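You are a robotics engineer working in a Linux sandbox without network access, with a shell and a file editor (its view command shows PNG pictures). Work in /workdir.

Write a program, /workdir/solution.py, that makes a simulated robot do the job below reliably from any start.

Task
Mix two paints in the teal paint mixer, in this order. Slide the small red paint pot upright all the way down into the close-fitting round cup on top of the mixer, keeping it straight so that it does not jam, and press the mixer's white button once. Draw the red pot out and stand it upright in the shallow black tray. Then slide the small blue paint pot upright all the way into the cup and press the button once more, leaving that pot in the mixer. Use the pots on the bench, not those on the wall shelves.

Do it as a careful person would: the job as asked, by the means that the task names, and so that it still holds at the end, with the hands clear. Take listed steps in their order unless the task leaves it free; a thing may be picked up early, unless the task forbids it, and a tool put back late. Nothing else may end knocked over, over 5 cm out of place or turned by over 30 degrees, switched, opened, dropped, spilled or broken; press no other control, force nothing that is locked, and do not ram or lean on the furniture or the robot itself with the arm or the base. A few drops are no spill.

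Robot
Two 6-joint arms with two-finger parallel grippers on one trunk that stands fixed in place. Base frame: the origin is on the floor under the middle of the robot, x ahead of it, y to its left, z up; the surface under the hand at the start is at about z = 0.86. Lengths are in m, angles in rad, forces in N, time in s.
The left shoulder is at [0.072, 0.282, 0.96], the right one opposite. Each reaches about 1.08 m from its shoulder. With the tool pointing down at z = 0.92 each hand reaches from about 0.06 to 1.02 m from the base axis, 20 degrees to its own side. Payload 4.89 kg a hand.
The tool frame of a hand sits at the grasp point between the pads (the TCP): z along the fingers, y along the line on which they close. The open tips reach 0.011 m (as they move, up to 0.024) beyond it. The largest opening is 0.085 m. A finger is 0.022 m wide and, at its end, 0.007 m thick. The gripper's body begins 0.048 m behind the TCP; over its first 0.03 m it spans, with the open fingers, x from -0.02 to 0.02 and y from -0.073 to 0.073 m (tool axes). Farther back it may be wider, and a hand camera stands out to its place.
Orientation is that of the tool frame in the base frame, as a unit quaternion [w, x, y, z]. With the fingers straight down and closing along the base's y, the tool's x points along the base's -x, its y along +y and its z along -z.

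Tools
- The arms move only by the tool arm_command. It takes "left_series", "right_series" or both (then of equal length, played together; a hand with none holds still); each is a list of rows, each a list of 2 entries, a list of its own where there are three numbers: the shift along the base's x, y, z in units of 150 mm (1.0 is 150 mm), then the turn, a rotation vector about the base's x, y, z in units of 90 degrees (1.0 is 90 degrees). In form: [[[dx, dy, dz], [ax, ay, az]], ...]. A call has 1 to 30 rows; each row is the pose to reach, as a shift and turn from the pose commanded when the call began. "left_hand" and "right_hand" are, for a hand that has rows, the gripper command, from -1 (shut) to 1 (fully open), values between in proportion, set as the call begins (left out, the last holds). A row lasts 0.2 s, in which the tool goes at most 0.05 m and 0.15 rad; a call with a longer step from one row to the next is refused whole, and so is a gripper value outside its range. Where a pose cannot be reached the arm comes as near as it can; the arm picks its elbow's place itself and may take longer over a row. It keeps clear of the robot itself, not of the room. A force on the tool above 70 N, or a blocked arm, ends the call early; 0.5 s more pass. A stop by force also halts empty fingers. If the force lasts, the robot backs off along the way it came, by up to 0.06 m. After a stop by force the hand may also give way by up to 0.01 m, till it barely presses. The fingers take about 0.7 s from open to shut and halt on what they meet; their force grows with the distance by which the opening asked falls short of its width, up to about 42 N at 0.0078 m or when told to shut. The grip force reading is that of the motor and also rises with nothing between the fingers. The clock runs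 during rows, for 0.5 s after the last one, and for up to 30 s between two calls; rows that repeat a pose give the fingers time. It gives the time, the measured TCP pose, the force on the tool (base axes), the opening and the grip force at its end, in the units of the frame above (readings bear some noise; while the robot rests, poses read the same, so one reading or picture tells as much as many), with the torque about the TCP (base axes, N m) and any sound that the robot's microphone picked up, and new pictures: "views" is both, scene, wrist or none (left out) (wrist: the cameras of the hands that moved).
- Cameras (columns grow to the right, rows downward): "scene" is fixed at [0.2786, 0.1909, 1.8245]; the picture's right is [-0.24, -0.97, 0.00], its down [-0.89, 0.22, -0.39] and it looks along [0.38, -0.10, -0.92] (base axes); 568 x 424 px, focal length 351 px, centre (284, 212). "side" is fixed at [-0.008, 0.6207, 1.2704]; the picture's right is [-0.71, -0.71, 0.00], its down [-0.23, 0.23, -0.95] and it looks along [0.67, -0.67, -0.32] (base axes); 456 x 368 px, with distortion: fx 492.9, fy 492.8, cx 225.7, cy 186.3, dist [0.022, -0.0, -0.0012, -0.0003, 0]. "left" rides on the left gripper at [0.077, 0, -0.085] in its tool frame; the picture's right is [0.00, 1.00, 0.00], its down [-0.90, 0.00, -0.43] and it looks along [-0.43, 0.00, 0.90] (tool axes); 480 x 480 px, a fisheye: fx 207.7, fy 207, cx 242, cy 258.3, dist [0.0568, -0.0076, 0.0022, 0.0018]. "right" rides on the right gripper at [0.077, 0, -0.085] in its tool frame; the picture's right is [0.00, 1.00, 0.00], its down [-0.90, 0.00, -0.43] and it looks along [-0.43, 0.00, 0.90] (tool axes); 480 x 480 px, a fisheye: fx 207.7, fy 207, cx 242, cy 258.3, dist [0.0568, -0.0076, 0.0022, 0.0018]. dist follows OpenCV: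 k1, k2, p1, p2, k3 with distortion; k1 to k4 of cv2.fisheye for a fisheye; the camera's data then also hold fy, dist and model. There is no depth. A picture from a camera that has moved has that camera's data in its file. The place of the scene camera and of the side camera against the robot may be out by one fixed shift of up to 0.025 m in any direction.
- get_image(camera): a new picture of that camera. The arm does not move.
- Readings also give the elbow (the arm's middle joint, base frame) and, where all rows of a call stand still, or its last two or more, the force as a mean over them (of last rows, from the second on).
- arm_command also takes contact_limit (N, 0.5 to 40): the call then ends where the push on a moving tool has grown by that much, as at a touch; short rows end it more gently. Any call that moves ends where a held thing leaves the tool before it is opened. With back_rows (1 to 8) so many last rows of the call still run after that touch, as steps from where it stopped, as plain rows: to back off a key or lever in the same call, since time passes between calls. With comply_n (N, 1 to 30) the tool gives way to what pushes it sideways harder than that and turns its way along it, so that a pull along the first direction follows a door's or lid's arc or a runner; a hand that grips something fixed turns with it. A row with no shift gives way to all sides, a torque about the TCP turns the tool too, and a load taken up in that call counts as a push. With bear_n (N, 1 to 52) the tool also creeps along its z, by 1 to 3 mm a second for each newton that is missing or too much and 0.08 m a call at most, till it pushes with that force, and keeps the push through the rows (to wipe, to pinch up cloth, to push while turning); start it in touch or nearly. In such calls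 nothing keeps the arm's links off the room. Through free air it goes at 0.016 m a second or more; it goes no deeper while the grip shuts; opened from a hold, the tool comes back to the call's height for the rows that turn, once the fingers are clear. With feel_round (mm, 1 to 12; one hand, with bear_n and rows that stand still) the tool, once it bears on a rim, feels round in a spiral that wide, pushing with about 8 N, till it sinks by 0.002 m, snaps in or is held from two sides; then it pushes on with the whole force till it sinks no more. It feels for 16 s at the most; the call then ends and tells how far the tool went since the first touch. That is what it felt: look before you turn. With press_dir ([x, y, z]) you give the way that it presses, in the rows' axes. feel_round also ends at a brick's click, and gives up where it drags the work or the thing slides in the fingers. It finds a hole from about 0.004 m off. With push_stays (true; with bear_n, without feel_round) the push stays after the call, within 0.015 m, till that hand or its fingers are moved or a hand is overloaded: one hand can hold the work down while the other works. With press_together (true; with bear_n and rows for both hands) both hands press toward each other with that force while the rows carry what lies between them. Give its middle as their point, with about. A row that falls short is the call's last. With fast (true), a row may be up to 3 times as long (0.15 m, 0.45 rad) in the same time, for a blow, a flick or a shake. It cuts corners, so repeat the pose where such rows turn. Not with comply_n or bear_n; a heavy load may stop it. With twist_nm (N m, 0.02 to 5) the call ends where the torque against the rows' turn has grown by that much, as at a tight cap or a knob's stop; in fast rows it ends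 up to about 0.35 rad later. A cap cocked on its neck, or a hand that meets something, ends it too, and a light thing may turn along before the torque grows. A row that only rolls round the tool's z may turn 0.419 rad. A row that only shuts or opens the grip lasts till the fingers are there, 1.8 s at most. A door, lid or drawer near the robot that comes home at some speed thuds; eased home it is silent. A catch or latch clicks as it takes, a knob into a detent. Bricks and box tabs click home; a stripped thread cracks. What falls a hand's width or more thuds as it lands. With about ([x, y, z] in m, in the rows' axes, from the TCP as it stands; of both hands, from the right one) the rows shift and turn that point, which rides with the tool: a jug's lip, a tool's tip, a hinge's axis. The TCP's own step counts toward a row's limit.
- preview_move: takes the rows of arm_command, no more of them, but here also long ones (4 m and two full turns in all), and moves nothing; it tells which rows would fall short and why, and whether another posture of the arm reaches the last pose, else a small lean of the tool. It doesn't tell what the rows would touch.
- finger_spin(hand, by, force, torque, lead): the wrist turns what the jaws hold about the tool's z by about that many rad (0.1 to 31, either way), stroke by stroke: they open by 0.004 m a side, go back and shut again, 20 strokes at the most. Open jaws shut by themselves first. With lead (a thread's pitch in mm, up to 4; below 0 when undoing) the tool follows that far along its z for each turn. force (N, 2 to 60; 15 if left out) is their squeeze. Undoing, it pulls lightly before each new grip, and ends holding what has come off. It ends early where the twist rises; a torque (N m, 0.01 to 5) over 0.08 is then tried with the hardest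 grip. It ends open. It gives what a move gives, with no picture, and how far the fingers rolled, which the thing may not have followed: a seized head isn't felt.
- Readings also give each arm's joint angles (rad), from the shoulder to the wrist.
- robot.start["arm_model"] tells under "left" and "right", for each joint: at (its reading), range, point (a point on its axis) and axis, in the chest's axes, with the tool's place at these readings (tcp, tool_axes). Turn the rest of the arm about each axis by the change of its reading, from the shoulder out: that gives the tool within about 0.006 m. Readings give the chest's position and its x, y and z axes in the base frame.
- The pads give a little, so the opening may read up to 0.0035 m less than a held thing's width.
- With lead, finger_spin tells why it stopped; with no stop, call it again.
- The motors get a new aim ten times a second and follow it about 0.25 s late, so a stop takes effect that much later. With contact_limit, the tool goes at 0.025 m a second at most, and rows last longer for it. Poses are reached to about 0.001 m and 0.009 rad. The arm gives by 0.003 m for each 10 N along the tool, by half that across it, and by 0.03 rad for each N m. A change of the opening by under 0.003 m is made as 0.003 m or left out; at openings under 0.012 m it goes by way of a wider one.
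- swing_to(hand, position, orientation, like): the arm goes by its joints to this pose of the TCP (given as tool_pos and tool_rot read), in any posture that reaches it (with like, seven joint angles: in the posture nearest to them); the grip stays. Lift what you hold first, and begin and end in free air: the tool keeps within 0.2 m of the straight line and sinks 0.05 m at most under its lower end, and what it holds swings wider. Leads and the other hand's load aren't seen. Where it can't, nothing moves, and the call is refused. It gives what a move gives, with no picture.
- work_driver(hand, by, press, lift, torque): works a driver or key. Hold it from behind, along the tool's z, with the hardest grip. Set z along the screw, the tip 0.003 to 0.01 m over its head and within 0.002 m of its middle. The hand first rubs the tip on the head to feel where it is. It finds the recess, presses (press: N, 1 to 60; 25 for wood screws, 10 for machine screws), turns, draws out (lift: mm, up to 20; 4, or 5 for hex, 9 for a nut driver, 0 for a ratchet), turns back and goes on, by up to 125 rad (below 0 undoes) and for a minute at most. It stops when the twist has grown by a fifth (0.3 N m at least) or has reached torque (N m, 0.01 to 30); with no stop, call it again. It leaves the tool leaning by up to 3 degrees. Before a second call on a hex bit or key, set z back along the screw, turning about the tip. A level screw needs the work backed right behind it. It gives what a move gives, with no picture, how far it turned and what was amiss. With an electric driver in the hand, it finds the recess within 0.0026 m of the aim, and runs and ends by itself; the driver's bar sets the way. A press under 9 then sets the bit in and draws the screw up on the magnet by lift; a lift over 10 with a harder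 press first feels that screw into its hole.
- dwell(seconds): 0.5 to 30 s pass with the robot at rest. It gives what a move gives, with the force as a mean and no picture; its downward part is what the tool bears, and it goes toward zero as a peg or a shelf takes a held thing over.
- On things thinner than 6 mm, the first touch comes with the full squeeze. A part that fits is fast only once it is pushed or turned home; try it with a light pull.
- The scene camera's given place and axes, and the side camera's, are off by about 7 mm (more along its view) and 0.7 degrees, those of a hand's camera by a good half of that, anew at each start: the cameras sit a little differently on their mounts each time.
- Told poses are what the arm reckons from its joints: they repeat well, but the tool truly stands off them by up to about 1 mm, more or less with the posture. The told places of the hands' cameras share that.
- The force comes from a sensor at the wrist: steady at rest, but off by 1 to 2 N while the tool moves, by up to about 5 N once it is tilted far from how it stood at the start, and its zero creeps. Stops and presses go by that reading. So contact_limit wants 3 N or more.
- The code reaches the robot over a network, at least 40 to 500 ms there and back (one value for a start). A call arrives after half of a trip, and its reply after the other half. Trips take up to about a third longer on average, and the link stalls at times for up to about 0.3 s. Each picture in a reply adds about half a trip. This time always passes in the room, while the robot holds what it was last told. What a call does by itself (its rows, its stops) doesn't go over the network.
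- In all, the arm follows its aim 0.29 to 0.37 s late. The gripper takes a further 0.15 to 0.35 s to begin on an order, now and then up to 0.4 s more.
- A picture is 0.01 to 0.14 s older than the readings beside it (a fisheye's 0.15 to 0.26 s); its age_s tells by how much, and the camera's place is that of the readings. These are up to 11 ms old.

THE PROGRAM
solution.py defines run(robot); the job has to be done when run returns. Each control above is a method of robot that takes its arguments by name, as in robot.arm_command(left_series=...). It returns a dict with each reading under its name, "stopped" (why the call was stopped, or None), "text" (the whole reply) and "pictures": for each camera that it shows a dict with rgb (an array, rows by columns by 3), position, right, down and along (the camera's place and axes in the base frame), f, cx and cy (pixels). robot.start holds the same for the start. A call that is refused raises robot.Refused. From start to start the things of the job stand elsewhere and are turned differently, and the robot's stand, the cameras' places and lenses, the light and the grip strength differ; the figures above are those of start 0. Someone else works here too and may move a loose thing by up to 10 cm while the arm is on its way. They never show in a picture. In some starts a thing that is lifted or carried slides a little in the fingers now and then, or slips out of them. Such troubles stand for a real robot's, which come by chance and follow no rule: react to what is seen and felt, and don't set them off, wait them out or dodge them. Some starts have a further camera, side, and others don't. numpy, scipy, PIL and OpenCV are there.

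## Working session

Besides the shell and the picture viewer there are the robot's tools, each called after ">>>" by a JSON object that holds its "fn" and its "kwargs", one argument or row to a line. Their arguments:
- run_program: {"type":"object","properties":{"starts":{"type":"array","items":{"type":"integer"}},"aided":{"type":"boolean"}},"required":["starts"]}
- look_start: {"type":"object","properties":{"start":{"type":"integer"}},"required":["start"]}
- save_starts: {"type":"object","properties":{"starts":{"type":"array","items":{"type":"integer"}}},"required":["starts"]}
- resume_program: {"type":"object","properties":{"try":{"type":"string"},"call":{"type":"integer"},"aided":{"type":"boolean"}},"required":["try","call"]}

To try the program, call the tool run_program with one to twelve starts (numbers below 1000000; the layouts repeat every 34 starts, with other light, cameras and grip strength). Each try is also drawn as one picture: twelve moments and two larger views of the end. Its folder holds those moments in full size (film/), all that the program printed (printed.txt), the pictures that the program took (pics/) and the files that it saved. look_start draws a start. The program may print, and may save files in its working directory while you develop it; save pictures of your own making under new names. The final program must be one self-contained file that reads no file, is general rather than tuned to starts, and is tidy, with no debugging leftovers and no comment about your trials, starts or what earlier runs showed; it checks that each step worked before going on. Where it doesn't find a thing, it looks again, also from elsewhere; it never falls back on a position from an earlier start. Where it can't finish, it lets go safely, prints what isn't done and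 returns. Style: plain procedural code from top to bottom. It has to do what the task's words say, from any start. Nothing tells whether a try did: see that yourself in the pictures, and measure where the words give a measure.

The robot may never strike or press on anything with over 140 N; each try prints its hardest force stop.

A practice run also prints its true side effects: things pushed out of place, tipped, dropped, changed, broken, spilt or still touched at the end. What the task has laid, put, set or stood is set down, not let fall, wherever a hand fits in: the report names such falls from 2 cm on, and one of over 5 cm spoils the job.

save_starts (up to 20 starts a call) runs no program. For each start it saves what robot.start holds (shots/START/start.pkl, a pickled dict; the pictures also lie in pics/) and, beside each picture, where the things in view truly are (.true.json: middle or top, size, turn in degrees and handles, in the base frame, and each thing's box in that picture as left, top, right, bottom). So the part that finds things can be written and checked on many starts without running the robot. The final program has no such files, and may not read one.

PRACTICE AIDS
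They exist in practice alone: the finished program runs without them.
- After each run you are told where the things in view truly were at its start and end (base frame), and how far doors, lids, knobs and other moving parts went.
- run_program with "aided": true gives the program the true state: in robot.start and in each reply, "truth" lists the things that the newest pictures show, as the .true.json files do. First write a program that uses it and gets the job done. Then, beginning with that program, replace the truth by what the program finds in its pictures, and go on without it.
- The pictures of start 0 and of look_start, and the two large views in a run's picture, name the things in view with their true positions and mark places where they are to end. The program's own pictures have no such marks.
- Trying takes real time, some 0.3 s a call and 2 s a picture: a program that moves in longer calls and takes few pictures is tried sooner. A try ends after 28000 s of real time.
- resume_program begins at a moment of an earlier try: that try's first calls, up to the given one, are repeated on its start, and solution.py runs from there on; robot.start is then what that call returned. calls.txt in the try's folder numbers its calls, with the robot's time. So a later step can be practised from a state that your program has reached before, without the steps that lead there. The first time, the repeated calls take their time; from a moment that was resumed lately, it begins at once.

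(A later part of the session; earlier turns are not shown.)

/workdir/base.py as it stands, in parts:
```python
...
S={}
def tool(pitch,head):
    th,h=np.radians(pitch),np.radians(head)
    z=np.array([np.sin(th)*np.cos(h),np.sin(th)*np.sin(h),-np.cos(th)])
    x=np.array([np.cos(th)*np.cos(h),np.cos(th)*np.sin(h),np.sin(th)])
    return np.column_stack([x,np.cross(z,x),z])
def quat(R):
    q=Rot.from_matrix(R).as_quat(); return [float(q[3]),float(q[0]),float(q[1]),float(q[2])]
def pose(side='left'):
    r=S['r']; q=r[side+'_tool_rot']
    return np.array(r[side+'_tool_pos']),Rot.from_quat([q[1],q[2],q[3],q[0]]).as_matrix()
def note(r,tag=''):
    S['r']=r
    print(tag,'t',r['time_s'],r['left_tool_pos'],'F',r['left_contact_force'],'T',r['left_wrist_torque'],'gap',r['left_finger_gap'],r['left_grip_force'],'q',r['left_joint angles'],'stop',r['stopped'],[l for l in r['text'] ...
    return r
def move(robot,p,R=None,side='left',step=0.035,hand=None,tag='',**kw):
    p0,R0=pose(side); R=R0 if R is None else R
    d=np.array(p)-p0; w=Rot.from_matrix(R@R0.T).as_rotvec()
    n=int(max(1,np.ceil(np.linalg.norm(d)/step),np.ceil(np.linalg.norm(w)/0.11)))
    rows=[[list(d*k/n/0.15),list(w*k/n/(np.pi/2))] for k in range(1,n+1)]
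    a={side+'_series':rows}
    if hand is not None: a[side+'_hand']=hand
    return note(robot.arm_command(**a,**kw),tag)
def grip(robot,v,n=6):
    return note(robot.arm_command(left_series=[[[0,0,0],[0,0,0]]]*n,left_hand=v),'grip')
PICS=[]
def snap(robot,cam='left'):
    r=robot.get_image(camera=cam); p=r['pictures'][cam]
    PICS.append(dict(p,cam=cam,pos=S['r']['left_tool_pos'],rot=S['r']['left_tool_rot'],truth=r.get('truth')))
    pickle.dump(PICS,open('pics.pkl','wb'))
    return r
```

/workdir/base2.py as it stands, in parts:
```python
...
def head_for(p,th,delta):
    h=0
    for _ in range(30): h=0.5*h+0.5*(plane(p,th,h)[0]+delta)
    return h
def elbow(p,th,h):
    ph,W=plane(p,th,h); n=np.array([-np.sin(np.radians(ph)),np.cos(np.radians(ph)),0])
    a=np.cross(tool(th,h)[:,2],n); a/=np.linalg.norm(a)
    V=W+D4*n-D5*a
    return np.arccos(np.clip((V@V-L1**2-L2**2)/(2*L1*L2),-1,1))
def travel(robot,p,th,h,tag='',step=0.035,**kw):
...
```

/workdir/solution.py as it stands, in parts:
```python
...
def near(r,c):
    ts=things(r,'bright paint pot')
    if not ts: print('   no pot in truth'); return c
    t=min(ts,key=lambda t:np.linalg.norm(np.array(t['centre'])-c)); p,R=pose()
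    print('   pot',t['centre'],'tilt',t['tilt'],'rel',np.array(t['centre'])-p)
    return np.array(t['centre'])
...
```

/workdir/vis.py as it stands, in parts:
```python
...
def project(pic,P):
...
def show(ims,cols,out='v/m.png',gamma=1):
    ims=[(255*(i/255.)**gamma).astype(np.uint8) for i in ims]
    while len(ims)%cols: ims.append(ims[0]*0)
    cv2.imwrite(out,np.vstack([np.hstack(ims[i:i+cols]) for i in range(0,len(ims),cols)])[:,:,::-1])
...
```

>>> {"fn": "run_program", "kwargs": {
  "starts": [0],
  "aided": true
}}

```text
start 0: the program ran to its end; ended at 133 s after 96 calls; force stops 0; side effects: none; picture: runs/004_start0/film.png
truly, at the start (base frame, m): bright paint pot middle [0.51, 0.353, 0.883], turned 131.0 degrees; paint mixer cup top [0.935, 0.04, 0.926], turned -90.0 degrees; paint mixer shake button middle [0.865, 0.07, 0.923], slid to -0.0 (shut 0.0, open 0.002); badge tray inside top [0.52, -0.088, 0.863], turned 0.0 degrees; bright paint pot middle [0.478, 0.171, 0.883], turned 13.0 degrees; raw dragon casting middle [0.655, 0.35, 0.913], turned -90.0 degrees; raw robot casting middle [0.655, 0.26, 0.896], turned -90.0 degrees; sponge middle [0.52, 0.43, 0.876]; badge press lever middle [0.798, -0.15, 1.191], turned to -0.0 degrees (shut 0.0, open 35.0); curing box start button middle [0.77, 0.33, 0.903], slid to -0.0 (shut 0.0, open 0.002); water jug middle [0.595, 0.57, 0.932], turned -90.0 degrees; badge tray middle [0.52, -0.088, 0.87], turned 0.0 degrees; badge blank middle [0.635, -0.148, 0.862], turned -90.0 degrees; badge press ram middle [0.82, -0.15, 1.043], slid to -0.0 (shut 0.0, open 0.087); curing box hood middle [0.914, 0.26, 0.985], turned to -0.0 degrees (shut 0.0, open 85.0); ultrasonic bath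 start button middle [0.842, 0.535, 0.963], slid to -0.0 (shut 0.0, open 0.002)
truly, at the end (base frame, m): bright paint pot middle [0.935, 0.04, 0.949], turned -34.0 degrees; paint mixer cup top [0.935, 0.04, 0.926], turned 179.0 degrees; paint mixer shake button middle [0.865, 0.07, 0.923], slid to -0.0 (shut 0.0, open 0.002); badge tray inside top [0.52, -0.088, 0.863], turned 0.0 degrees; bright paint pot middle [0.475, 0.121, 0.883], turned 21.0 degrees; bright paint pot middle [0.735, 0.072, 0.883], turned 0.0 degrees; badge press ram middle [0.82, -0.15, 1.043], slid to -0.0 (shut 0.0, open 0.087); badge blank middle [0.635, -0.068, 0.862], turned -90.0 degrees; paint mixer spinning cup middle [0.935, 0.04, 0.929], turned to -989.1 degrees (shut 0.0, open 360.0); badge press lever middle [0.798, -0.15, 1.191], turned to -0.0 degrees (shut 0.0, open 35.0); badge blank middle [0.635, -0.148, 0.862], turned -90.0 degrees; raw robot casting middle [0.655, 0.26, 0.896], turned -90.0 degrees; curing box hood middle [0.914, 0.26, 0.985], turned to -0.0 degrees (shut 0.0, open 85.0); badge tray middle [0.52, -0.088, 0.87], turned 0.0 degrees; curing box start button middle [0.77, 0.33, 0.903], slid to -0.0 (shut 0.0, open 0.002); raw dragon casting middle [0.655, 0.35, 0.913], turned -90.0 degrees
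truly, parts that move: paint mixer shake button slides from 0 (shut) to 2 (open) mm: -0 at the start, -0 to 2.5 on the way, -0 at the end; badge press lever turns from 0 (shut) to 35 (open) degrees: -0 at the start, -0 to -0 on the way, -0 at the end; curing box start button slides from 0 (shut) to 2 (open) mm: -0 at the start, -0 to -0 on the way, -0 at the end; badge press ram slides from 0 (shut) to 87 (open) mm: -0 at the start, -0 to -0 on the way, -0 at the end; curing box hood turns from 0 (shut) to 85 (open) degrees: -0 at the start, -0 to -0 on the way, -0 at the end; ultrasonic bath start button slides from 0 (shut) to 2 (open) mm: -0 at the start, -0 to -0 on the way, -0 at the end; ultrasonic bath time knob turns from 0 (shut) to 60 (open) degrees: 0 at the start, 0 to 0 on the way, 0 at the end; paint mixer spinning cup turns from 0 (shut) to 360 (open) degrees: 0 at the start, -1664.6 to 0 on the way, -989.1 at the end
.005] tilt 0 rel [ 0.0065 -0.0006 -0.0216]
 t 106.6 [0.9279, 0.0408, 0.9997] F [0.7, 2.1, -0.6] T [-0.24, 0.03, -0.24] gap 0.0317 41.7 q [0.307, 0.911, 0.0, 0.892, 2.452, 1.712, -2.946] stop None []
   pot [0.935, 0.04, 0.978] tilt 1 rel [ 0.0071 -0.0008 -0.0217]
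put t 110.1 [0.9278, 0.0404, 0.9706] F [1.5, 1.8, 1.0] T [-0.23, 0.08, -0.25] gap 0.0317 42.2 q [0.307, 0.934, 0.0, 0.927, 2.512, 1.714, -2.958] stop stopped in row 12 (left hand): the force on the tool changed by as much as was asked; the commanded pose now lies on the row's line, as far along as the tool got []
   pot [0.935, 0.04, 0.949] tilt 0 rel [ 0.0072 -0.0004 -0.0216]
grip t 112.8 [0.9278, 0.0404, 0.9706] F [1.1, 2.2, 0.2] T [-0.26, 0.12, -0.26] gap 0.0552 0.0 q [0.307, 0.934, 0.0, 0.927, 2.512, 1.714, -2.958] stop None []
   pot [0.935, 0.04, 0.949] tilt 0 rel [ 0.0072 -0.0004 -0.0216]
 t 114.3 [0.9282, 0.0404, 1.0096] F [1.2, 2.6, -1.0] T [-0.29, 0.02, -0.3] gap 0.0552 0.1 q [0.309, 0.908, 0.0, 0.874, 2.431, 1.721, -2.95] stop None []
 t 115.7 [0.8589, 0.0705, 1.0118] F [1.2, 2.8, 0.0] T [-0.3, 0.1, -0.3] gap 0.0 33.6 q [0.298, 0.707, 0.0, 1.232, 2.592, 1.712, -2.96] stop None []
 t 117.2 [0.8586, 0.0704, 0.9598] F [1.5, 2.1, 0.2] T [-0.24, 0.14, -0.25] gap 0.0 34.1 q [0.298, 0.759, 0.0, 1.285, 2.695, 1.714, -2.96] stop None []
press t 120.0 [0.8588, 0.0704, 0.9487] F [0.6, 2.2, 7.3] T [-0.2, 0.01, -0.22] gap 0.0 32.0 q [0.298, 0.771, 0.0, 1.297, 2.724, 1.714, -2.96] stop None ['heard: click']
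: [[1.0, 0.0, 0.0002], [0.0, 1.0, 0.0], [-0.0002, 0.0, 1.0]]
heard: click
 t 121.3 [0.8592, 0.0701, 1.0069] F [1.0, 1.9, -0.6] T [-0.21, 0.05, -0.24] gap 0.0592 0.1 q [0.295, 0.71, 0.0, 1.236, 2.594, 1.702, -2.96] stop None []
dwell t 123.7 [0.8591, 0.07, 1.0069] F [1.2, 1.8, -0.7] T [-0.21, 0.04, -0.24] gap 0.0592 0.0 q [0.295, 0.71, 0.0, 1.236, 2.594, 1.703, -2.96] stop None []
[]
dwell t 126.1 [0.8591, 0.07, 1.0069] F [1.6, 1.8, -0.6] T [-0.22, 0.1, -0.24] gap 0.0592 0.0 q [0.295, 0.71, 0.0, 1.236, 2.594, 1.703, -2.96] stop None []
[]
dwell t 128.5 [0.8591, 0.07, 1.0069] F [1.3, 1.6, -0.8] T [-0.18, 0.04, -0.22] gap 0.0592 0.0 q [0.295, 0.71, 0.0, 1.236, 2.594, 1.703, -2.96] stop None []
[]
dwell t 130.9 [0.8591, 0.07, 1.0069] F [1.3, 1.7, -0.9] T [-0.2, 0.04, -0.22] gap 0.0592 0.1 q [0.295, 0.71, 0.0, 1.236, 2.594, 1.703, -2.96] stop None []
[]
 t 132.7 [0.7352, 0.0406, 1.026] F [1.3, 2.0, -0.2] T [-0.21, 0.1, -0.24] gap 0.0592 0.0 q [0.401, 0.489, 0.0, 1.553, 2.676, 1.77, -2.88] stop None []
```

```bash
cd /workdir; cut -c1-150 runs/004_start0/printed.txt | sed 's/ q \[.*//' | head -90; python3 - <<'E'
from vis import *
P=pickle.load(open('runs/004_start0/pics.pkl','rb'))
L=[p for p in P if p['cam']=='left']
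print(len(L))
ims=[]
for i,p in enumerate(L):
    im=p['rgb'][160:440,100:380].copy(); cv2.putText(im,str(i),(5,20),0,.7,(255,255,0),2); ims.append(im)
show(ims,7,gamma=.7)
E
```

```text
 t 3.2 [0.5599, 0.328, 1.2028] F [0.1, 0.6, 0.0] T [-0.09, 0.01, -0.01] gap 0.0851 0.0
 t 6.9 [0.5003, 0.0497, 1.1496] F [1.1, 1.9, -0.1] T [-0.22, 0.12, -0.19] gap 0.0851 0.1
pitch 38 -4 {'red': array([0.478, 0.171, 0.883]), 'blue': array([0.51 , 0.353, 0.883])}
 t 9.8 [0.7347, 0.0406, 1.0267] F [1.2, 1.3, 0.3] T [-0.14, 0.13, -0.15] gap 0.0851 0.1
 t 12.1 [0.9281, 0.0399, 0.9997] F [1.2, 1.9, -0.1] T [-0.22, 0.1, -0.22] gap 0.0851 0.0
 t 14.3 [0.7349, 0.0403, 1.0257] F [0.9, 1.8, 0.1] T [-0.19, 0.08, -0.21] gap 0.0851 0.1
 t 17.1 [0.4112, 0.1692, 1.0202] F [1.1, 1.3, -0.5] T [-0.16, 0.07, -0.16] gap 0.0592 0.1
   pot [0.478, 0.171, 0.883] tilt 0 rel [ 0.0668  0.0018 -0.1372]
 t 18.8 [0.471, 0.1704, 0.96] F [1.5, 1.8, -0.2] T [-0.21, 0.11, -0.2] gap 0.0592 0.0
   pot [0.474, 0.108, 0.883] tilt 0 rel [ 0.003  -0.0624 -0.077 ]
 t 22.3 [0.4687, 0.1312, 0.9268] F [0.9, 1.8, 2.6] T [-0.23, 0.08, -0.17] gap 0.0596 0.4
   pot [0.473, 0.109, 0.883] tilt 0 rel [ 0.0043 -0.0222 -0.0438]
grip t 25.4 [0.4679, 0.1317, 0.9319] F [0.0, 1.1, 14.8] T [-0.18, -0.01, -0.18] gap 0.0 31.2
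   pot [0.476, 0.121, 0.883] tilt 0 rel [ 0.0081 -0.0107 -0.0489]
 t 26.8 [0.4674, 0.1118, 1.0] F [1.2, 1.7, -0.1] T [-0.19, 0.1, -0.21] gap 0.0 33.7
   pot [0.475, 0.121, 0.883] tilt 0 rel [ 0.0076  0.0092 -0.117 ]
 t 29.5 [0.735, 0.0398, 1.0261] F [0.7, 1.7, -0.2] T [-0.21, 0.03, -0.21] gap 0.0 33.9
   pot [0.735, 0.072, 0.883] tilt 0 rel [ 0.      0.0322 -0.1431]
 t 31.8 [0.928, 0.0409, 0.9998] F [0.7, 2.1, -0.2] T [-0.25, 0.03, -0.24] gap 0.0 33.5
   pot [0.735, 0.072, 0.883] tilt 0 rel [-0.193   0.0311 -0.1168]
put t 35.2 [0.9277, 0.0408, 0.9639] F [1.4, 1.8, 0.0] T [-0.2, 0.12, -0.21] gap 0.0 33.5
   pot [0.735, 0.072, 0.883] tilt 0 rel [-0.1927  0.0312 -0.0809]
grip t 38.5 [0.9277, 0.0404, 0.9641] F [1.5, 1.6, -0.5] T [-0.18, 0.1, -0.21] gap 0.0561 0.1
   pot [0.735, 0.072, 0.883] tilt 0 rel [-0.1927  0.0316 -0.0811]
 t 40.0 [0.9279, 0.0405, 1.0103] F [1.1, 1.8, -0.7] T [-0.22, 0.05, -0.22] gap 0.0561 0.2
 t 41.6 [0.8595, 0.0704, 1.0113] F [1.3, 1.3, -0.7] T [-0.16, 0.04, -0.17] gap 0.0 33.8
 t 43.0 [0.8586, 0.0705, 0.9596] F [1.3, 1.8, -0.3] T [-0.2, 0.11, -0.2] gap 0.0 34.1
press t 45.7 [0.8585, 0.0706, 0.9489] F [1.2, 2.2, 7.9] T [-0.22, 0.03, -0.24] gap 0.0 31.7
: [[1.0, 0.0, 0.0002], [0.0, 1.0, 0.0], [-0.0002, 0.0, 1.0]]
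heard: click
 t 46.9 [0.8593, 0.0705, 1.0066] F [1.2, 2.0, -0.4] T [-0.23, 0.08, -0.24] gap 0.0596 0.0
dwell t 49.3 [0.8593, 0.0704, 1.0065] F [1.1, 2.0, 0.0] T [-0.23, 0.1, -0.24] gap 0.0596 0.1
[]
dwell t 51.7 [0.8593, 0.0704, 1.0065] F [1.3, 2.1, 0.0] T [-0.23, 0.12, -0.25] gap 0.0596 0.0
[]
dwell t 54.1 [0.8593, 0.0704, 1.0066] F [1.4, 2.0, -0.1] T [-0.22, 0.12, -0.24] gap 0.0596 0.0
[]
dwell t 56.5 [0.8593, 0.0704, 1.0066] F [1.4, 2.0, -0.4] T [-0.24, 0.1, -0.23] gap 0.0596 0.0
[]
 t 57.9 [0.9282, 0.0406, 1.0098] F [0.8, 1.9, -0.3] T [-0.23, 0.03, -0.24] gap 0.0596 0.0
   pot [0.735, 0.072, 0.883] tilt 0 rel [-0.1932  0.0314 -0.1268]
 t 67.2 [0.7278, 0.0725, 0.9703] F [1.4, 2.1, -0.2] T [-0.24, 0.11, -0.25] gap 0.0596 0.2
   pot [0.735, 0.072, 0.883] tilt 0 rel [ 0.0072 -0.0005 -0.0873]
grip t 70.3 [0.7279, 0.0724, 0.9708] F [1.1, 2.1, 0.3] T [-0.22, 0.12, -0.25] gap 0.0 30.1
   pot [0.735, 0.072, 0.883] tilt 0 rel [ 0.0071 -0.0004 -0.0878]
 t 72.8 [0.9273, 0.0401, 1.0096] F [1.1, 2.1, 0.0] T [-0.24, 0.09, -0.26] gap 0.0 30.2
   pot [0.735, 0.072, 0.883] tilt 0 rel [-0.1923  0.0319 -0.1266]
 t 75.1 [0.7357, 0.0402, 1.0261] F [1.4, 1.7, 0.0] T [-0.18, 0.13, -0.21] gap 0.0 30.4
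   pot [0.735, 0.072, 0.883] tilt 0 rel [-0.0007  0.0318 -0.1431]
 t 78.1 [0.4355, -0.0674, 1.0196] F [1.2, 2.1, -0.2] T [-0.23, 0.09, -0.26] gap 0.0 30.0
   pot [0.475, 0.121, 0.883] tilt 0 rel [ 0.0395  0.1884 -0.1366]
 t 80.0 [0.5137, -0.0866, 0.9253] F [0.3, 1.6, -0.3] T [-0.21, -0.02, -0.2] gap 0.0 30.5
put t 82.6 [0.5128, -0.0871, 0.9011] F [1.4, 1.8, -0.1] T [-0.22, 0.11, -0.24] gap 0.0 30.3
   pot [0.475, 0.121, 0.883] tilt 0 rel [-0.0378  0.2081 -0.0181]
grip t 85.7 [0.5128, -0.0871, 0.901] F [1.6, 1.6, 0.3] T [-0.17, 0.17, -0.22] gap 0.0552 0.2
   pot [0.475, 0.121, 0.883] tilt 0 rel [-0.0378  0.2081 -0.018 ]
 t 87.6 [0.5131, -0.086, 1.0197] F [1.3, 2.6, -0.3] T [-0.29, 0.09, -0.31] gap 0.0552 0.0
 t 91.0 [0.4486, 0.3246, 1.0201] F [1.1, 1.8, -0.3] T [-0.19, 0.08, -0.16] gap 0.0601 0.1
   pot [0.51, 0.353, 0.883] tilt 0 rel [ 0.0614  0.0284 -0.1371]
 t 92.7 [0.5038, 0.3505, 0.96] F [0.8, 1.7, -0.8] T [-0.18, 0.0, -0.15] gap 0.0601 0.0
   pot [0.51, 0.353, 0.883] tilt 0 rel [ 0.0062  0.0025 -0.077 ]
 t 96.0 [0.504, 0.3504, 0.9042] F [1.1, 2.5, -0.6] T [-0.26, 0.05, -0.19] gap 0.0601 0.0
   pot [0.51, 0.353, 0.883] tilt 0 rel [ 0.006   0.0026 -0.0212]
grip t 98.9 [0.5039, 0.3501, 0.9044] F [0.9, 2.5, -0.4] T [-0.26, 0.03, -0.22] gap 0.0317 41.9
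   pot [0.51, 0.353, 0.883] tilt 0 rel [ 0.0061  0.0029 -0.0214]
 t 100.8 [0.5032, 0.3503, 1.0194] F [1.2, 1.9, -0.9] T [-0.21, 0.07, -0.17] gap 0.0317 41.9
   pot [0.509, 0.353, 0.998] tilt 0 rel [ 0.0058  0.0027 -0.0214]
 t 104.3 [0.7355, 0.0396, 1.0266] F [0.9, 1.7, -1.0] T [-0.21, 0.01, -0.22] gap 0.0317 41.7
   pot [0.742, 0.039, 1.005] tilt 0 rel [ 0.0065 -0.0006 -0.0216]
 t 106.6 [0.9279, 0.0408, 0.9997] F [0.7, 2.1, -0.6] T [-0.24, 0.03, -0.24] gap 0.0317 41.7
   pot [0.935, 0.04, 0.978] tilt 1 rel [ 0.0071 -0.0008 -0.0217]
put t 110.1 [0.9278, 0.0404, 0.9706] F [1.5, 1.8, 1.0] T [-0.23, 0.08, -0.25] gap 0.0317 42.2
   pot [0.935, 0.04, 0.949] tilt 0 rel [ 0.0072 -0.0004 -0.0216]
grip t 112.8 [0.9278, 0.0404, 0.9706] F [1.1, 2.2, 0.2] T [-0.26, 0.12, -0.26] gap 0.0552 0.0
   pot [0.935, 0.04, 0.949] tilt 0 rel [ 0.0072 -0.0004 -0.0216]
 t 114.3 [0.9282, 0.0404, 1.0096] F [1.2, 2.6, -1.0] T [-0.29, 0.02, -0.3] gap 0.0552 0.1
 t 115.7 [0.8589, 0.0705, 1.0118] F [1.2, 2.8, 0.0] T [-0.3, 0.1, -0.3] gap 0.0 33.6
 t 117.2 [0.8586, 0.0704, 0.9598] F [1.5, 2.1, 0.2] T [-0.24, 0.14, -0.25] gap 0.0 34.1
press t 120.0 [0.8588, 0.0704, 0.9487] F [0.6, 2.2, 7.3] T [-0.2, 0.01, -0.22] gap 0.0 32.0
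: [[1.0, 0.0, 0.0002], [0.0, 1.0, 0.0], [-0.0002, 0.0, 1.0]]
heard: click
 t 121.3 [0.8592, 0.0701, 1.0069] F [1.0, 1.9, -0.6] T [-0.21, 0.05, -0.24] gap 0.0592 0.1
dwell t 123.7 [0.8591, 0.07, 1.0069] F [1.2, 1.8, -0.7] T [-0.21, 0.04, -0.24] gap 0.0592 0.0
[]
dwell t 126.1 [0.8591, 0.07, 1.0069] F [1.6, 1.8, -0.6] T [-0.22, 0.1, -0.24] gap 0.0592 0.0
[]
dwell t 128.5 [0.8591, 0.07, 1.0069] F [1.3, 1.6, -0.8] T [-0.18, 0.04, -0.22] gap 0.0592 0.0
[]
dwell t 130.9 [0.8591, 0.07, 1.0069] F [1.3, 1.7, -0.9] T [-0.2, 0.04, -0.22] gap 0.0592 0.1
[]
43
```

View /workdir/v/m.png

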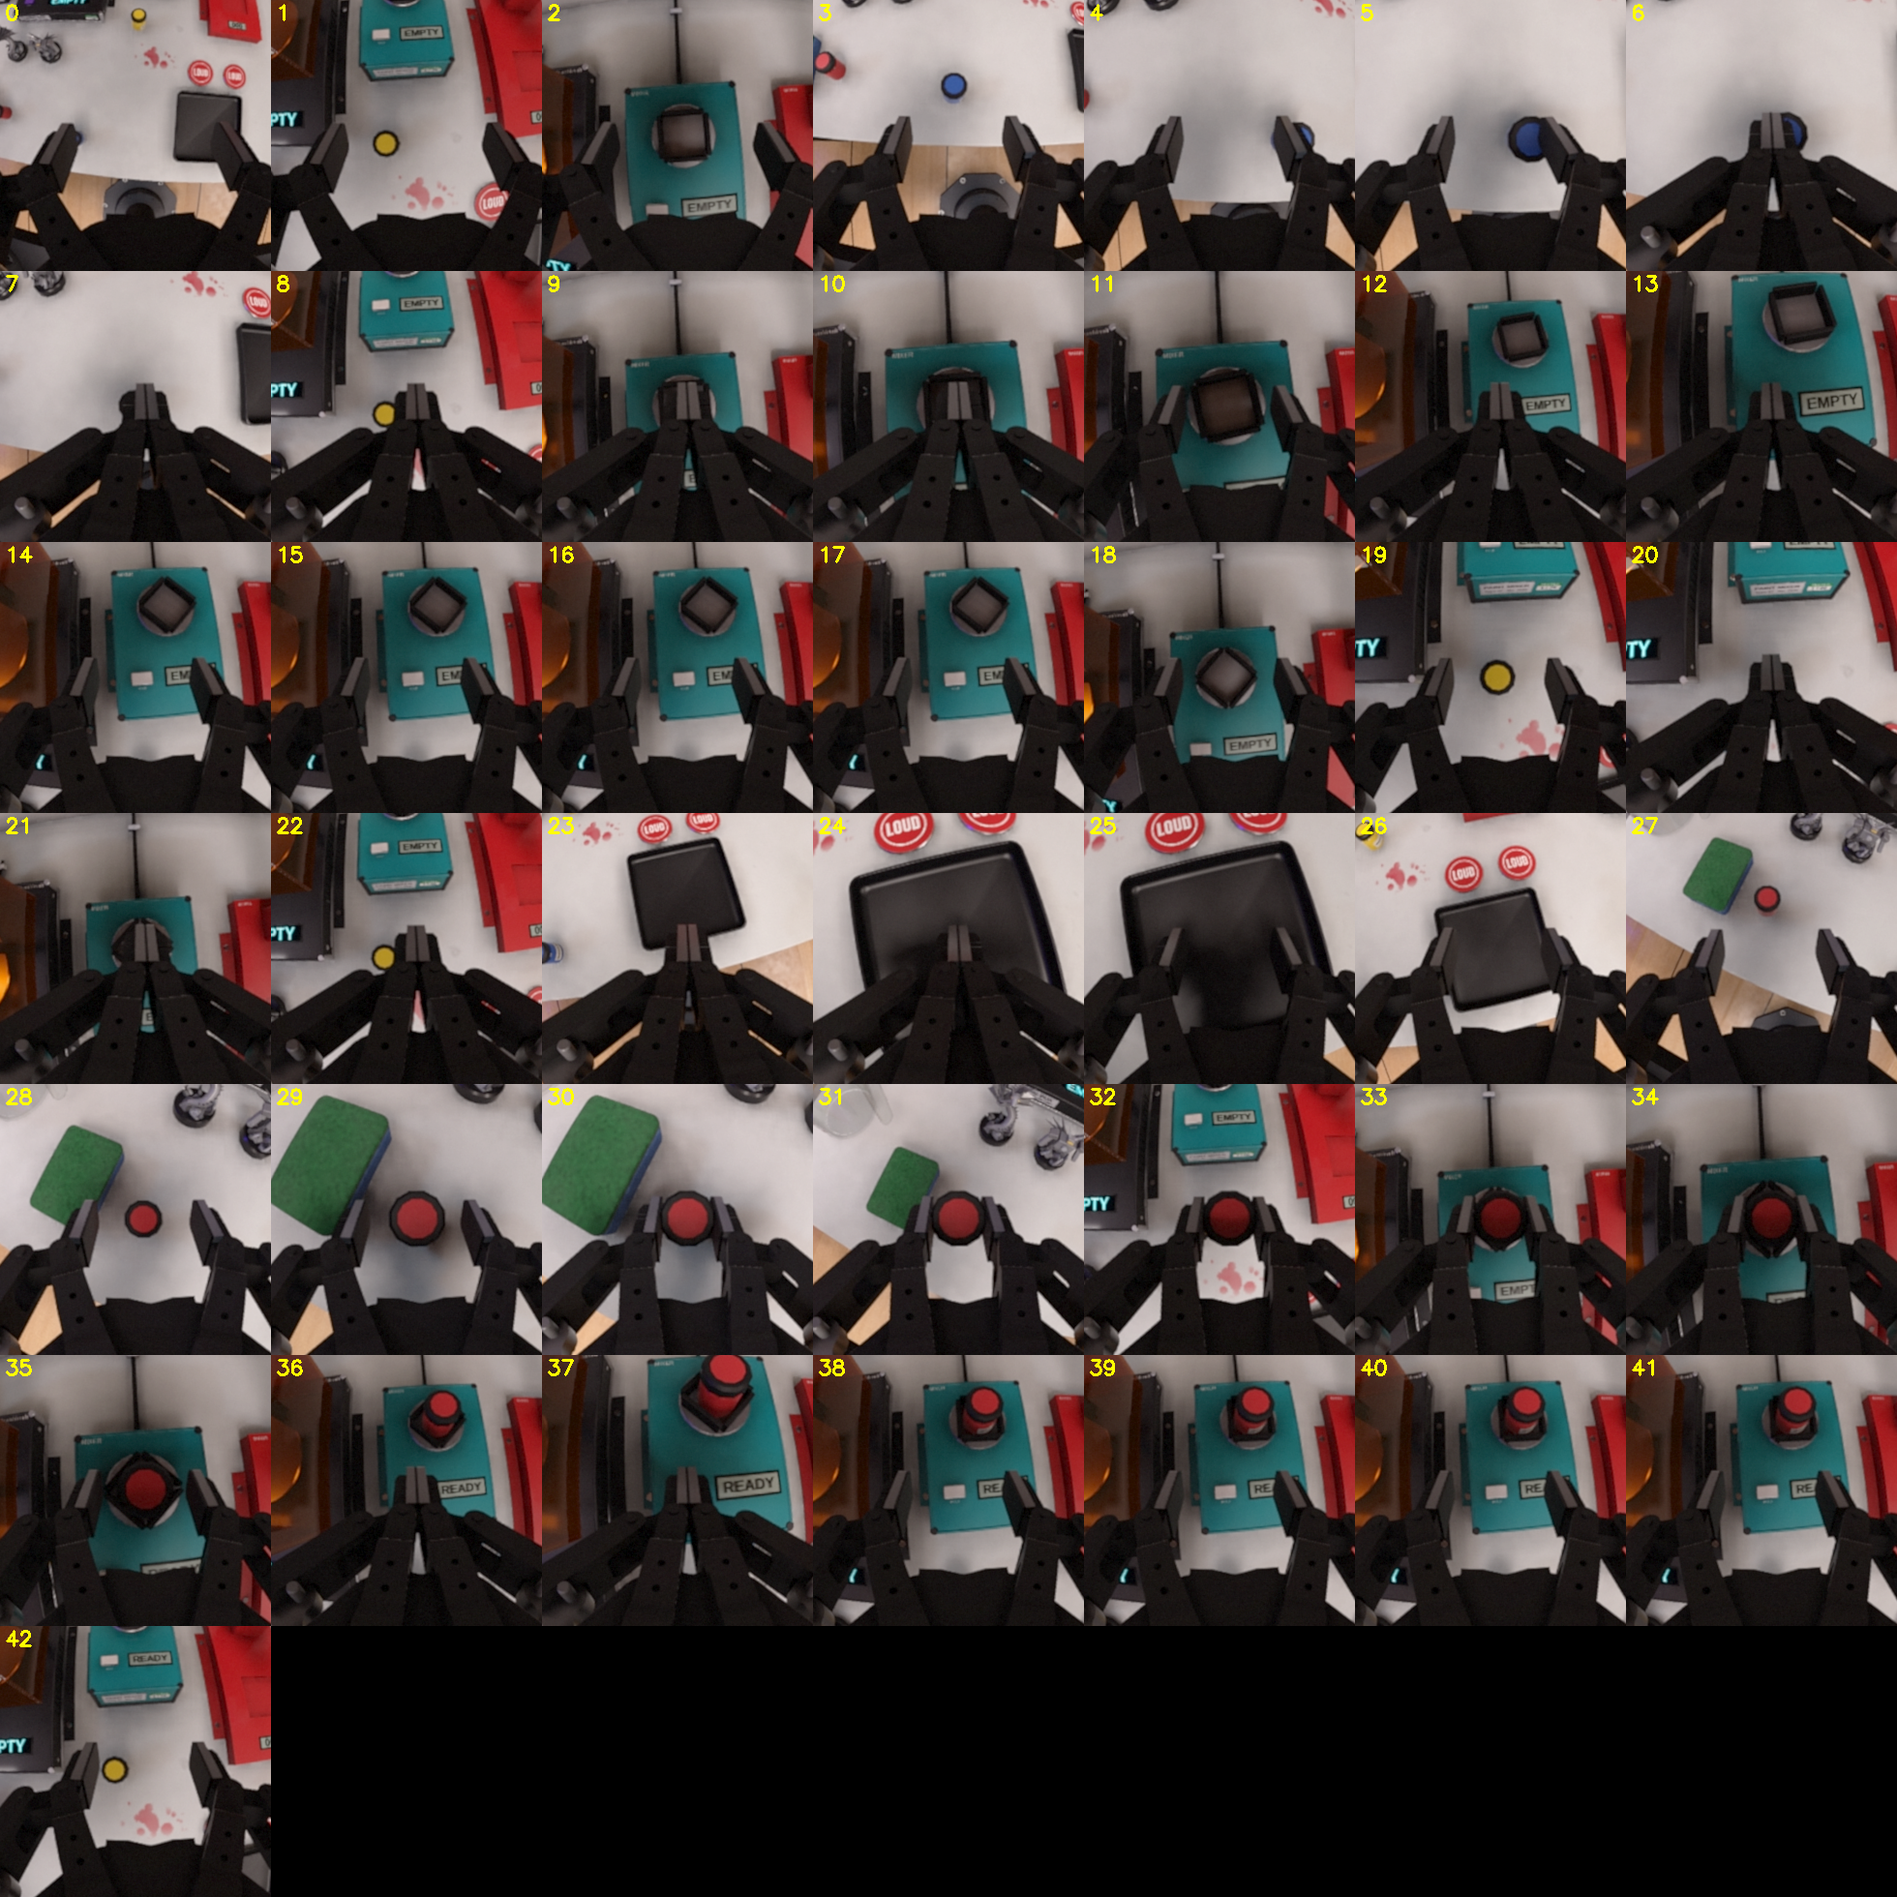

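```bash
cd /workdir; python3 - <<'E'
from vis import *
from scipy.spatial.transform import Rotation as Rot
P=pickle.load(open('runs/004_start0/pics.pkl','rb'))
L=[p for p in P if p['cam']=='left']
Q=pickle.load(open('runs/003_start0/pics.pkl','rb'))
pics=[L[0],L[1],L[2]]
mx=np.max([p['rgb'] for p in pics],0)
ims=[]
for im,p in [(L[1]['rgb'],L[1]),(mx,L[1])]:
    q=p['rot']; R=Rot.from_quat([q[1],q[2],q[3],q[0]]).as_matrix(); t=np.array(p['pos'])
    print(R.T@(p['position']-t),R.T@p['right'],R.T@p['along'])
    s=8; x0,y0=125,275
    z=cv2.resize(im[y0:y0+90,x0:x0+235],None,fx=s,fy=s,interpolation=cv2.INTER_CUBIC)
    for sg in(-1,1):
        pts=np.array([[-0.011,sg*.0425,.011],[0.011,sg*.0425,.011],[0.011,sg*.0495,.011],[0.011,sg*.0495,-.026],[0.011,sg*.0425,-.026],[0.011,sg*.0425,.011]])
        uv=(project(p,pts@R.T+t)-[x0,y0]+.5)*s
        cv2.polylines(z,[uv.round().astype(np.int32)],False,(0,255,0),1)
    ims.append(z)
show(ims,1,gamma=.7)
E
```

```text
[ 0.07591605  0.00057203 -0.08485774] [-2.58163785e-03  9.99912277e-01 -6.18951883e-04] [-4.28967228e-01 -5.10368143e-04  9.03324918e-01]
[ 0.07591605  0.00057203 -0.08485774] [-2.58163785e-03  9.99912277e-01 -6.18951883e-04] [-4.28967228e-01 -5.10368143e-04  9.03324918e-01]
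```

View /workdir/v/m.png

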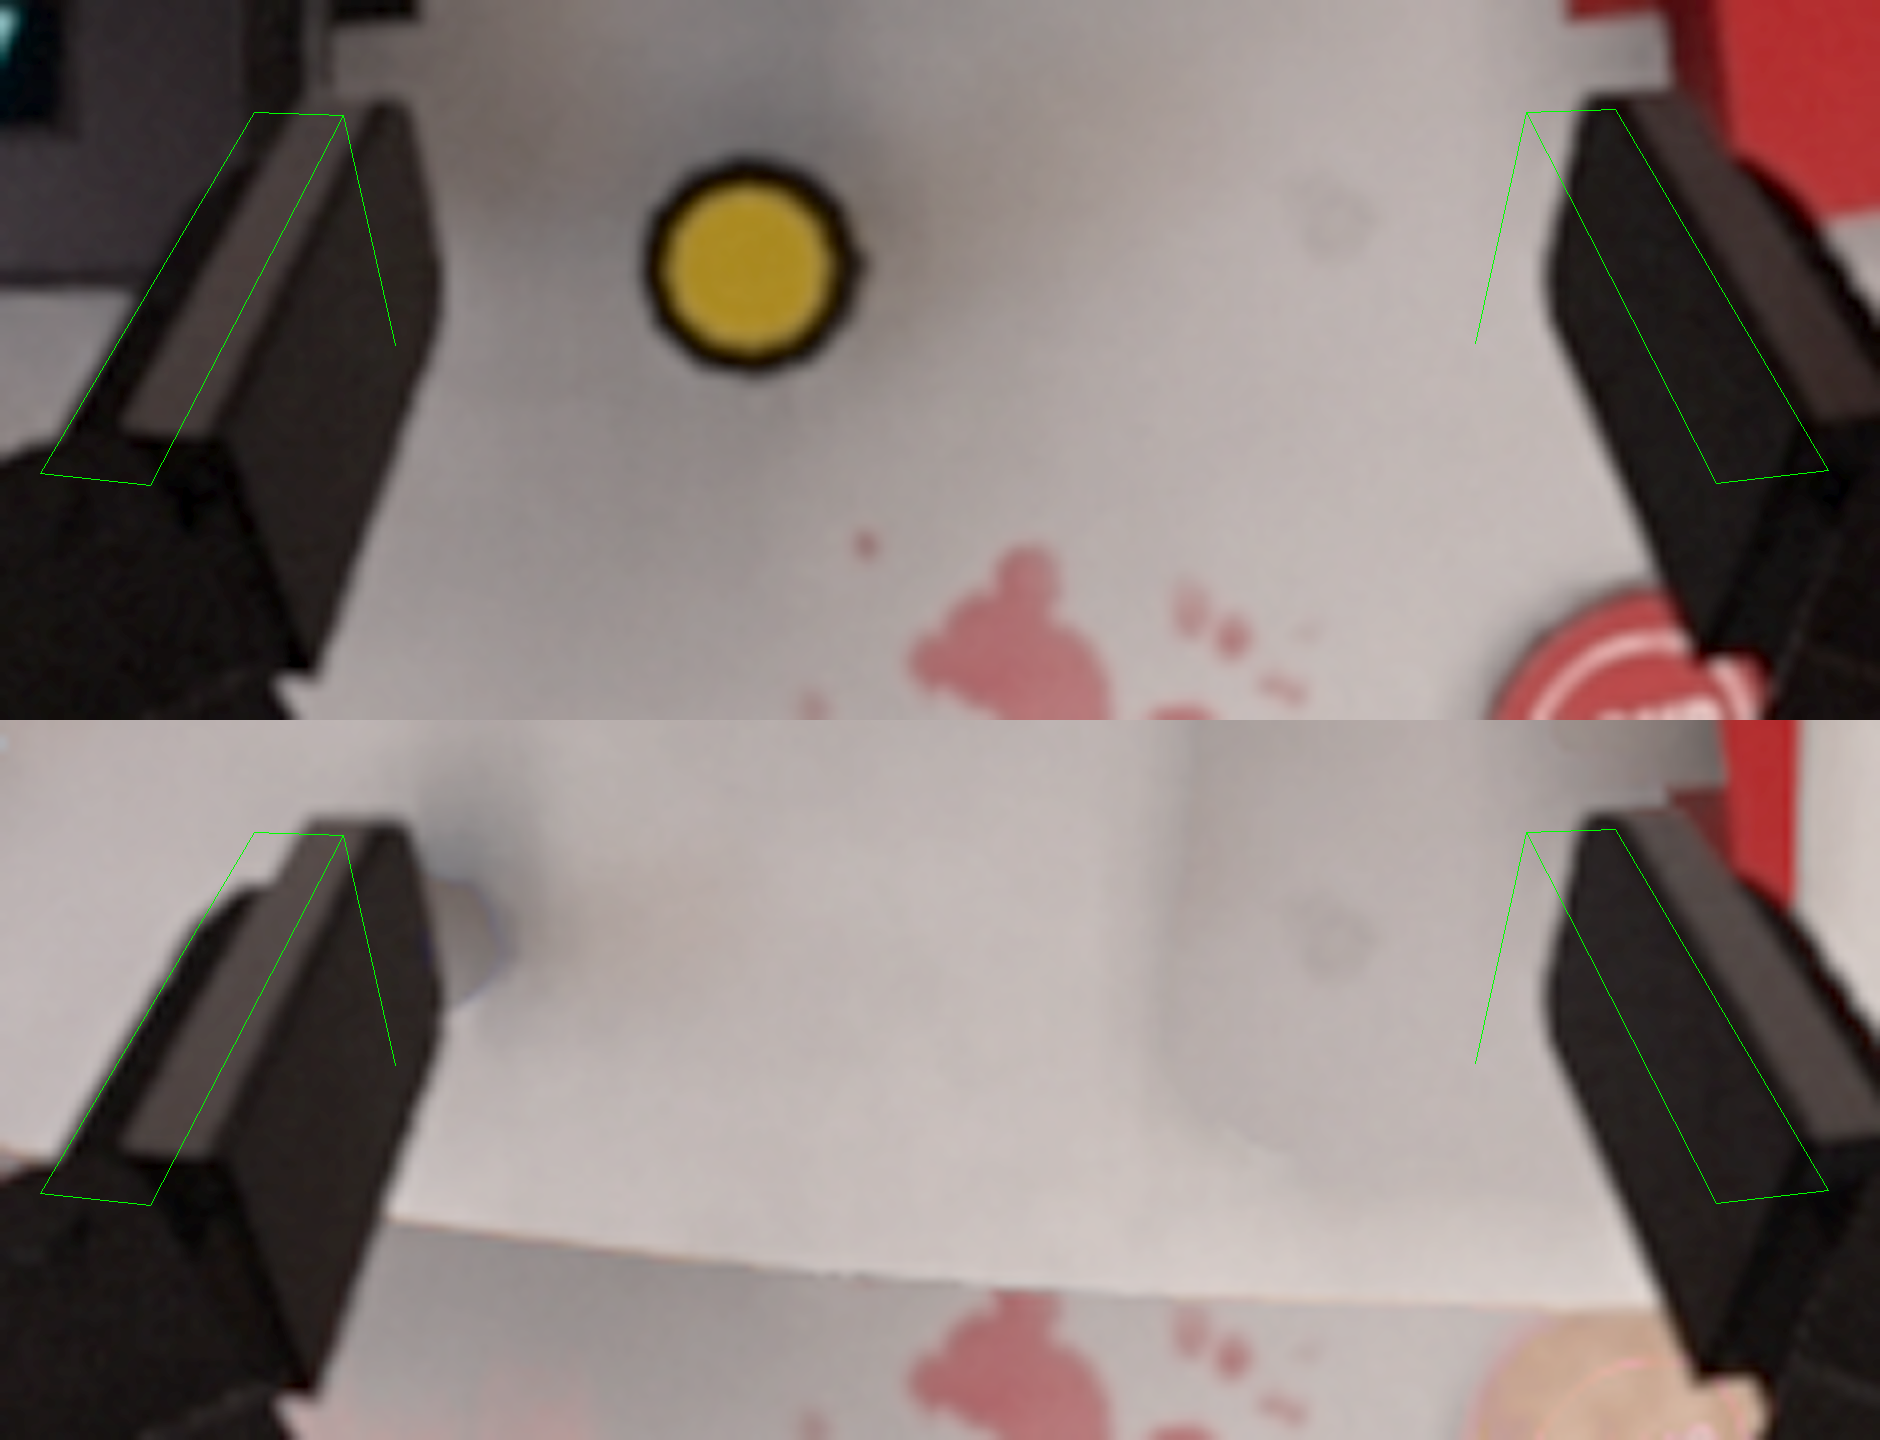

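```bash
cd /workdir; sed -i "s/^np.set_printoptions.*/np.set_printoptions(precision=4,suppress=True)\nimport builtins\ndef print(*a):\n    builtins.print(*a,file=open('log.txt','a'))/" base.py
sed -i "s/truth=r.get('truth')))/truth=r.get('truth'),gap=r['left_finger_gap'],t=r['time_s'],tag=tag)); PICS[-1].update(pos=r['left_tool_pos'],rot=r['left_tool_rot'])/; s/def snap(robot,cam='left')/def snap(robot,cam='left',tag='')/" base.py
cat base.py vis.py base2.py > solution.py; cat >> solution.py <<'E'
def things(r,name): return [t for t in r['truth'] if t['name']==name]
def findpot(rs,col):
    best=None
    for r,cam in rs:
      pic=r['pictures'][cam]
      for t in things(r,'bright paint pot'):
        c=np.array(t['centre']); u,v=project(pic,c+[0,0,0.023]).round().astype(int)
        if not(5<u<pic['rgb'].shape[1]-6 and 5<v<pic['rgb'].shape[0]-6): continue
        m=pic['rgb'][v-4:v+5,u-4:u+5].astype(float); k=0 if col=='red' else 2
        s=np.percentile((m[...,k]-np.delete(m,k,2).max(2))/(m.sum(2)+40),80)
        if t['yaw']==0.0: s-=.2
        if best is None or s>best[0]: best=(s,c)
    return best[1]
def near(r,c):
    ts=things(r,'bright paint pot'); p,R=pose()
    if not ts: print('   no pot in truth'); return c
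    t=min(ts,key=lambda t:np.linalg.norm(np.array(t['centre'])-c))
    if np.linalg.norm(np.array(t['centre'])-c)>0.13: print('   no pot near'); return c
    h=np.degrees(np.arctan2(R[1,2],R[0,2])); d=np.array(t['centre'])-p
    print('   pot',t['centre'],'tilt',t['tilt'],'yaw',round(t['yaw']-h),'rel',np.array([d@fwd(h),d@fwd(h+90),d[2]]))
    return np.array(t['centre'])
def fwd(h): return np.array([np.cos(np.radians(h)),np.sin(np.radians(h)),0])
def up(z): return np.array([0,0,z])
def run(robot):
    S['r']=robot.start
    move(robot,[0.33,-0.55,1.25],side='right')
    note(robot.swing_to(hand='left',position=[0.42,0.0,1.13],orientation=quat(tool(30,5)),like=[0.5,0.0,0,2.0,2.9,2.0,-2.8]))
    r1=snap(robot,tag='survey'); rs=snap(robot,'scene')
    travel(robot,[0.48,0.16,1.1],30,20); r2=snap(robot,tag='survey')
    cup=np.array((things(rs,'paint mixer cup')+things(r2,'paint mixer cup'))[0]['top']); btn=cup+[-0.07,0.03,0]
    tray=np.array((things(rs,'badge tray inside')+things(r1,'badge tray inside'))[0]['top'])
    pots={c:findpot([(r1,'left'),(r2,'left'),(robot.start,'left'),(robot.start,'right')],c) for c in('red','blue')}
    for th in (38,42,46,50,54):
        hc=max(-4,head_for(cup+up(0.07),th,14))
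        if elbow(cup+up(0.085),th,hc)>0.35: break
    print('pitch',th,hc,pots)
    gate=cup+[-0.2,0,0.1]
    def at(c,h,dz): return np.array([c[0],c[1],dz])-0.007*fwd(h)
    travel(robot,gate,th,hc); snap(robot,tag='gate')
    travel(robot,at(cup,hc,1.0),th,hc); snap(robot,tag='cup')
    travel(robot,gate,th,hc)
    def held(tag): near(snap(robot,tag=tag),pose()[0])
    def grab(c,h,z):
        for i in range(3):
            travel(robot,at(c,h,z+0.09),th,h,left_hand=0.4); c2=near(snap(robot,tag='above'),c)
            ok=np.linalg.norm(c2-c)<0.004; c=c2
            if ok: break
        travel(robot,at(c,h,z+0.044),th,h,contact_limit=8); near(snap(robot,tag='around'),c)
        grip(robot,-1); near(snap(robot,tag='gripped'),c)
        return c
    def put(c,h,z):
        travel(robot,at(c,h,z+0.036),th,h,contact_limit=6,step=0.003,tag='put'); held('put')
        grip(robot,0.3); held('released')
    def press():
        R=tool(th,hc); off=0.024*R[:,2]-0.011*R[:,0]
        travel(robot,btn-off+up(0.06),th,hc,left_hand=-1)
        travel(robot,btn-off+up(0.008),th,hc); snap(robot,tag='button')
        r=travel(robot,btn-off+up(-0.008),th,hc,contact_limit=12,step=0.002,tag='press'); snap(robot,tag='pressed')
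        r=travel(robot,btn-off+up(0.06),th,hc,left_hand=0.4); snap(robot,tag='after')
    for col in ('red','blue'):
        c=pots[col]; h=max(0,head_for(c,th,25))
        travel(robot,at(c,h,1.02)-0.06*fwd(h),th,h,left_hand=0.4); c=near(snap(robot,tag='look'),c)
        c=grab(c,h,0.86)
        travel(robot,at(c,h,0.93),th,h); held('held')
        travel(robot,at(c,h,1.02),th,h); held('held')
        if S['r']['left_finger_gap']<0.02: snap(robot,'scene'); snap(robot,'side'); return
        travel(robot,gate,th,hc); held('held')
        if S['r']['left_finger_gap']<0.02: snap(robot,'scene'); snap(robot,'side'); return
        travel(robot,at(cup,hc,1.0),th,hc); held('hover')
        if S['r']['left_finger_gap']<0.02: snap(robot,'scene'); snap(robot,'side'); return
        put(cup,hc,0.926)
        travel(robot,at(cup,hc,1.01),th,hc)
        press()
        if col=='red':
            travel(robot,at(cup,hc,1.01),th,hc)
            grab(cup,hc,0.926)
            travel(robot,at(cup,hc,1.01),th,hc); held('held')
            travel(robot,gate,th,hc); held('held')
            if S['r']['left_finger_gap']<0.02: snap(robot,'scene'); snap(robot,'side'); return
            h=head_for(tray,th,30)
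            travel(robot,at(tray,h,1.02)-0.1*fwd(h),th,h); r=snap(robot,tag='tray'); near(r,pose()[0])
            if S['r']['left_finger_gap']<0.02: snap(robot,'scene'); snap(robot,'side'); return
            if things(r,'badge tray inside'): tray=np.array(things(r,'badge tray inside')[0]['top'])
            travel(robot,at(tray,h,0.94),th,h); held('overtray')
            put(tray,h,0.863)
            travel(robot,at(tray,h,1.02),th,h); snap(robot,tag='intray')
    travel(robot,gate,th,hc); snap(robot,tag='end')
E
cp solution.py aided1.py
```

```text
(no output)
```

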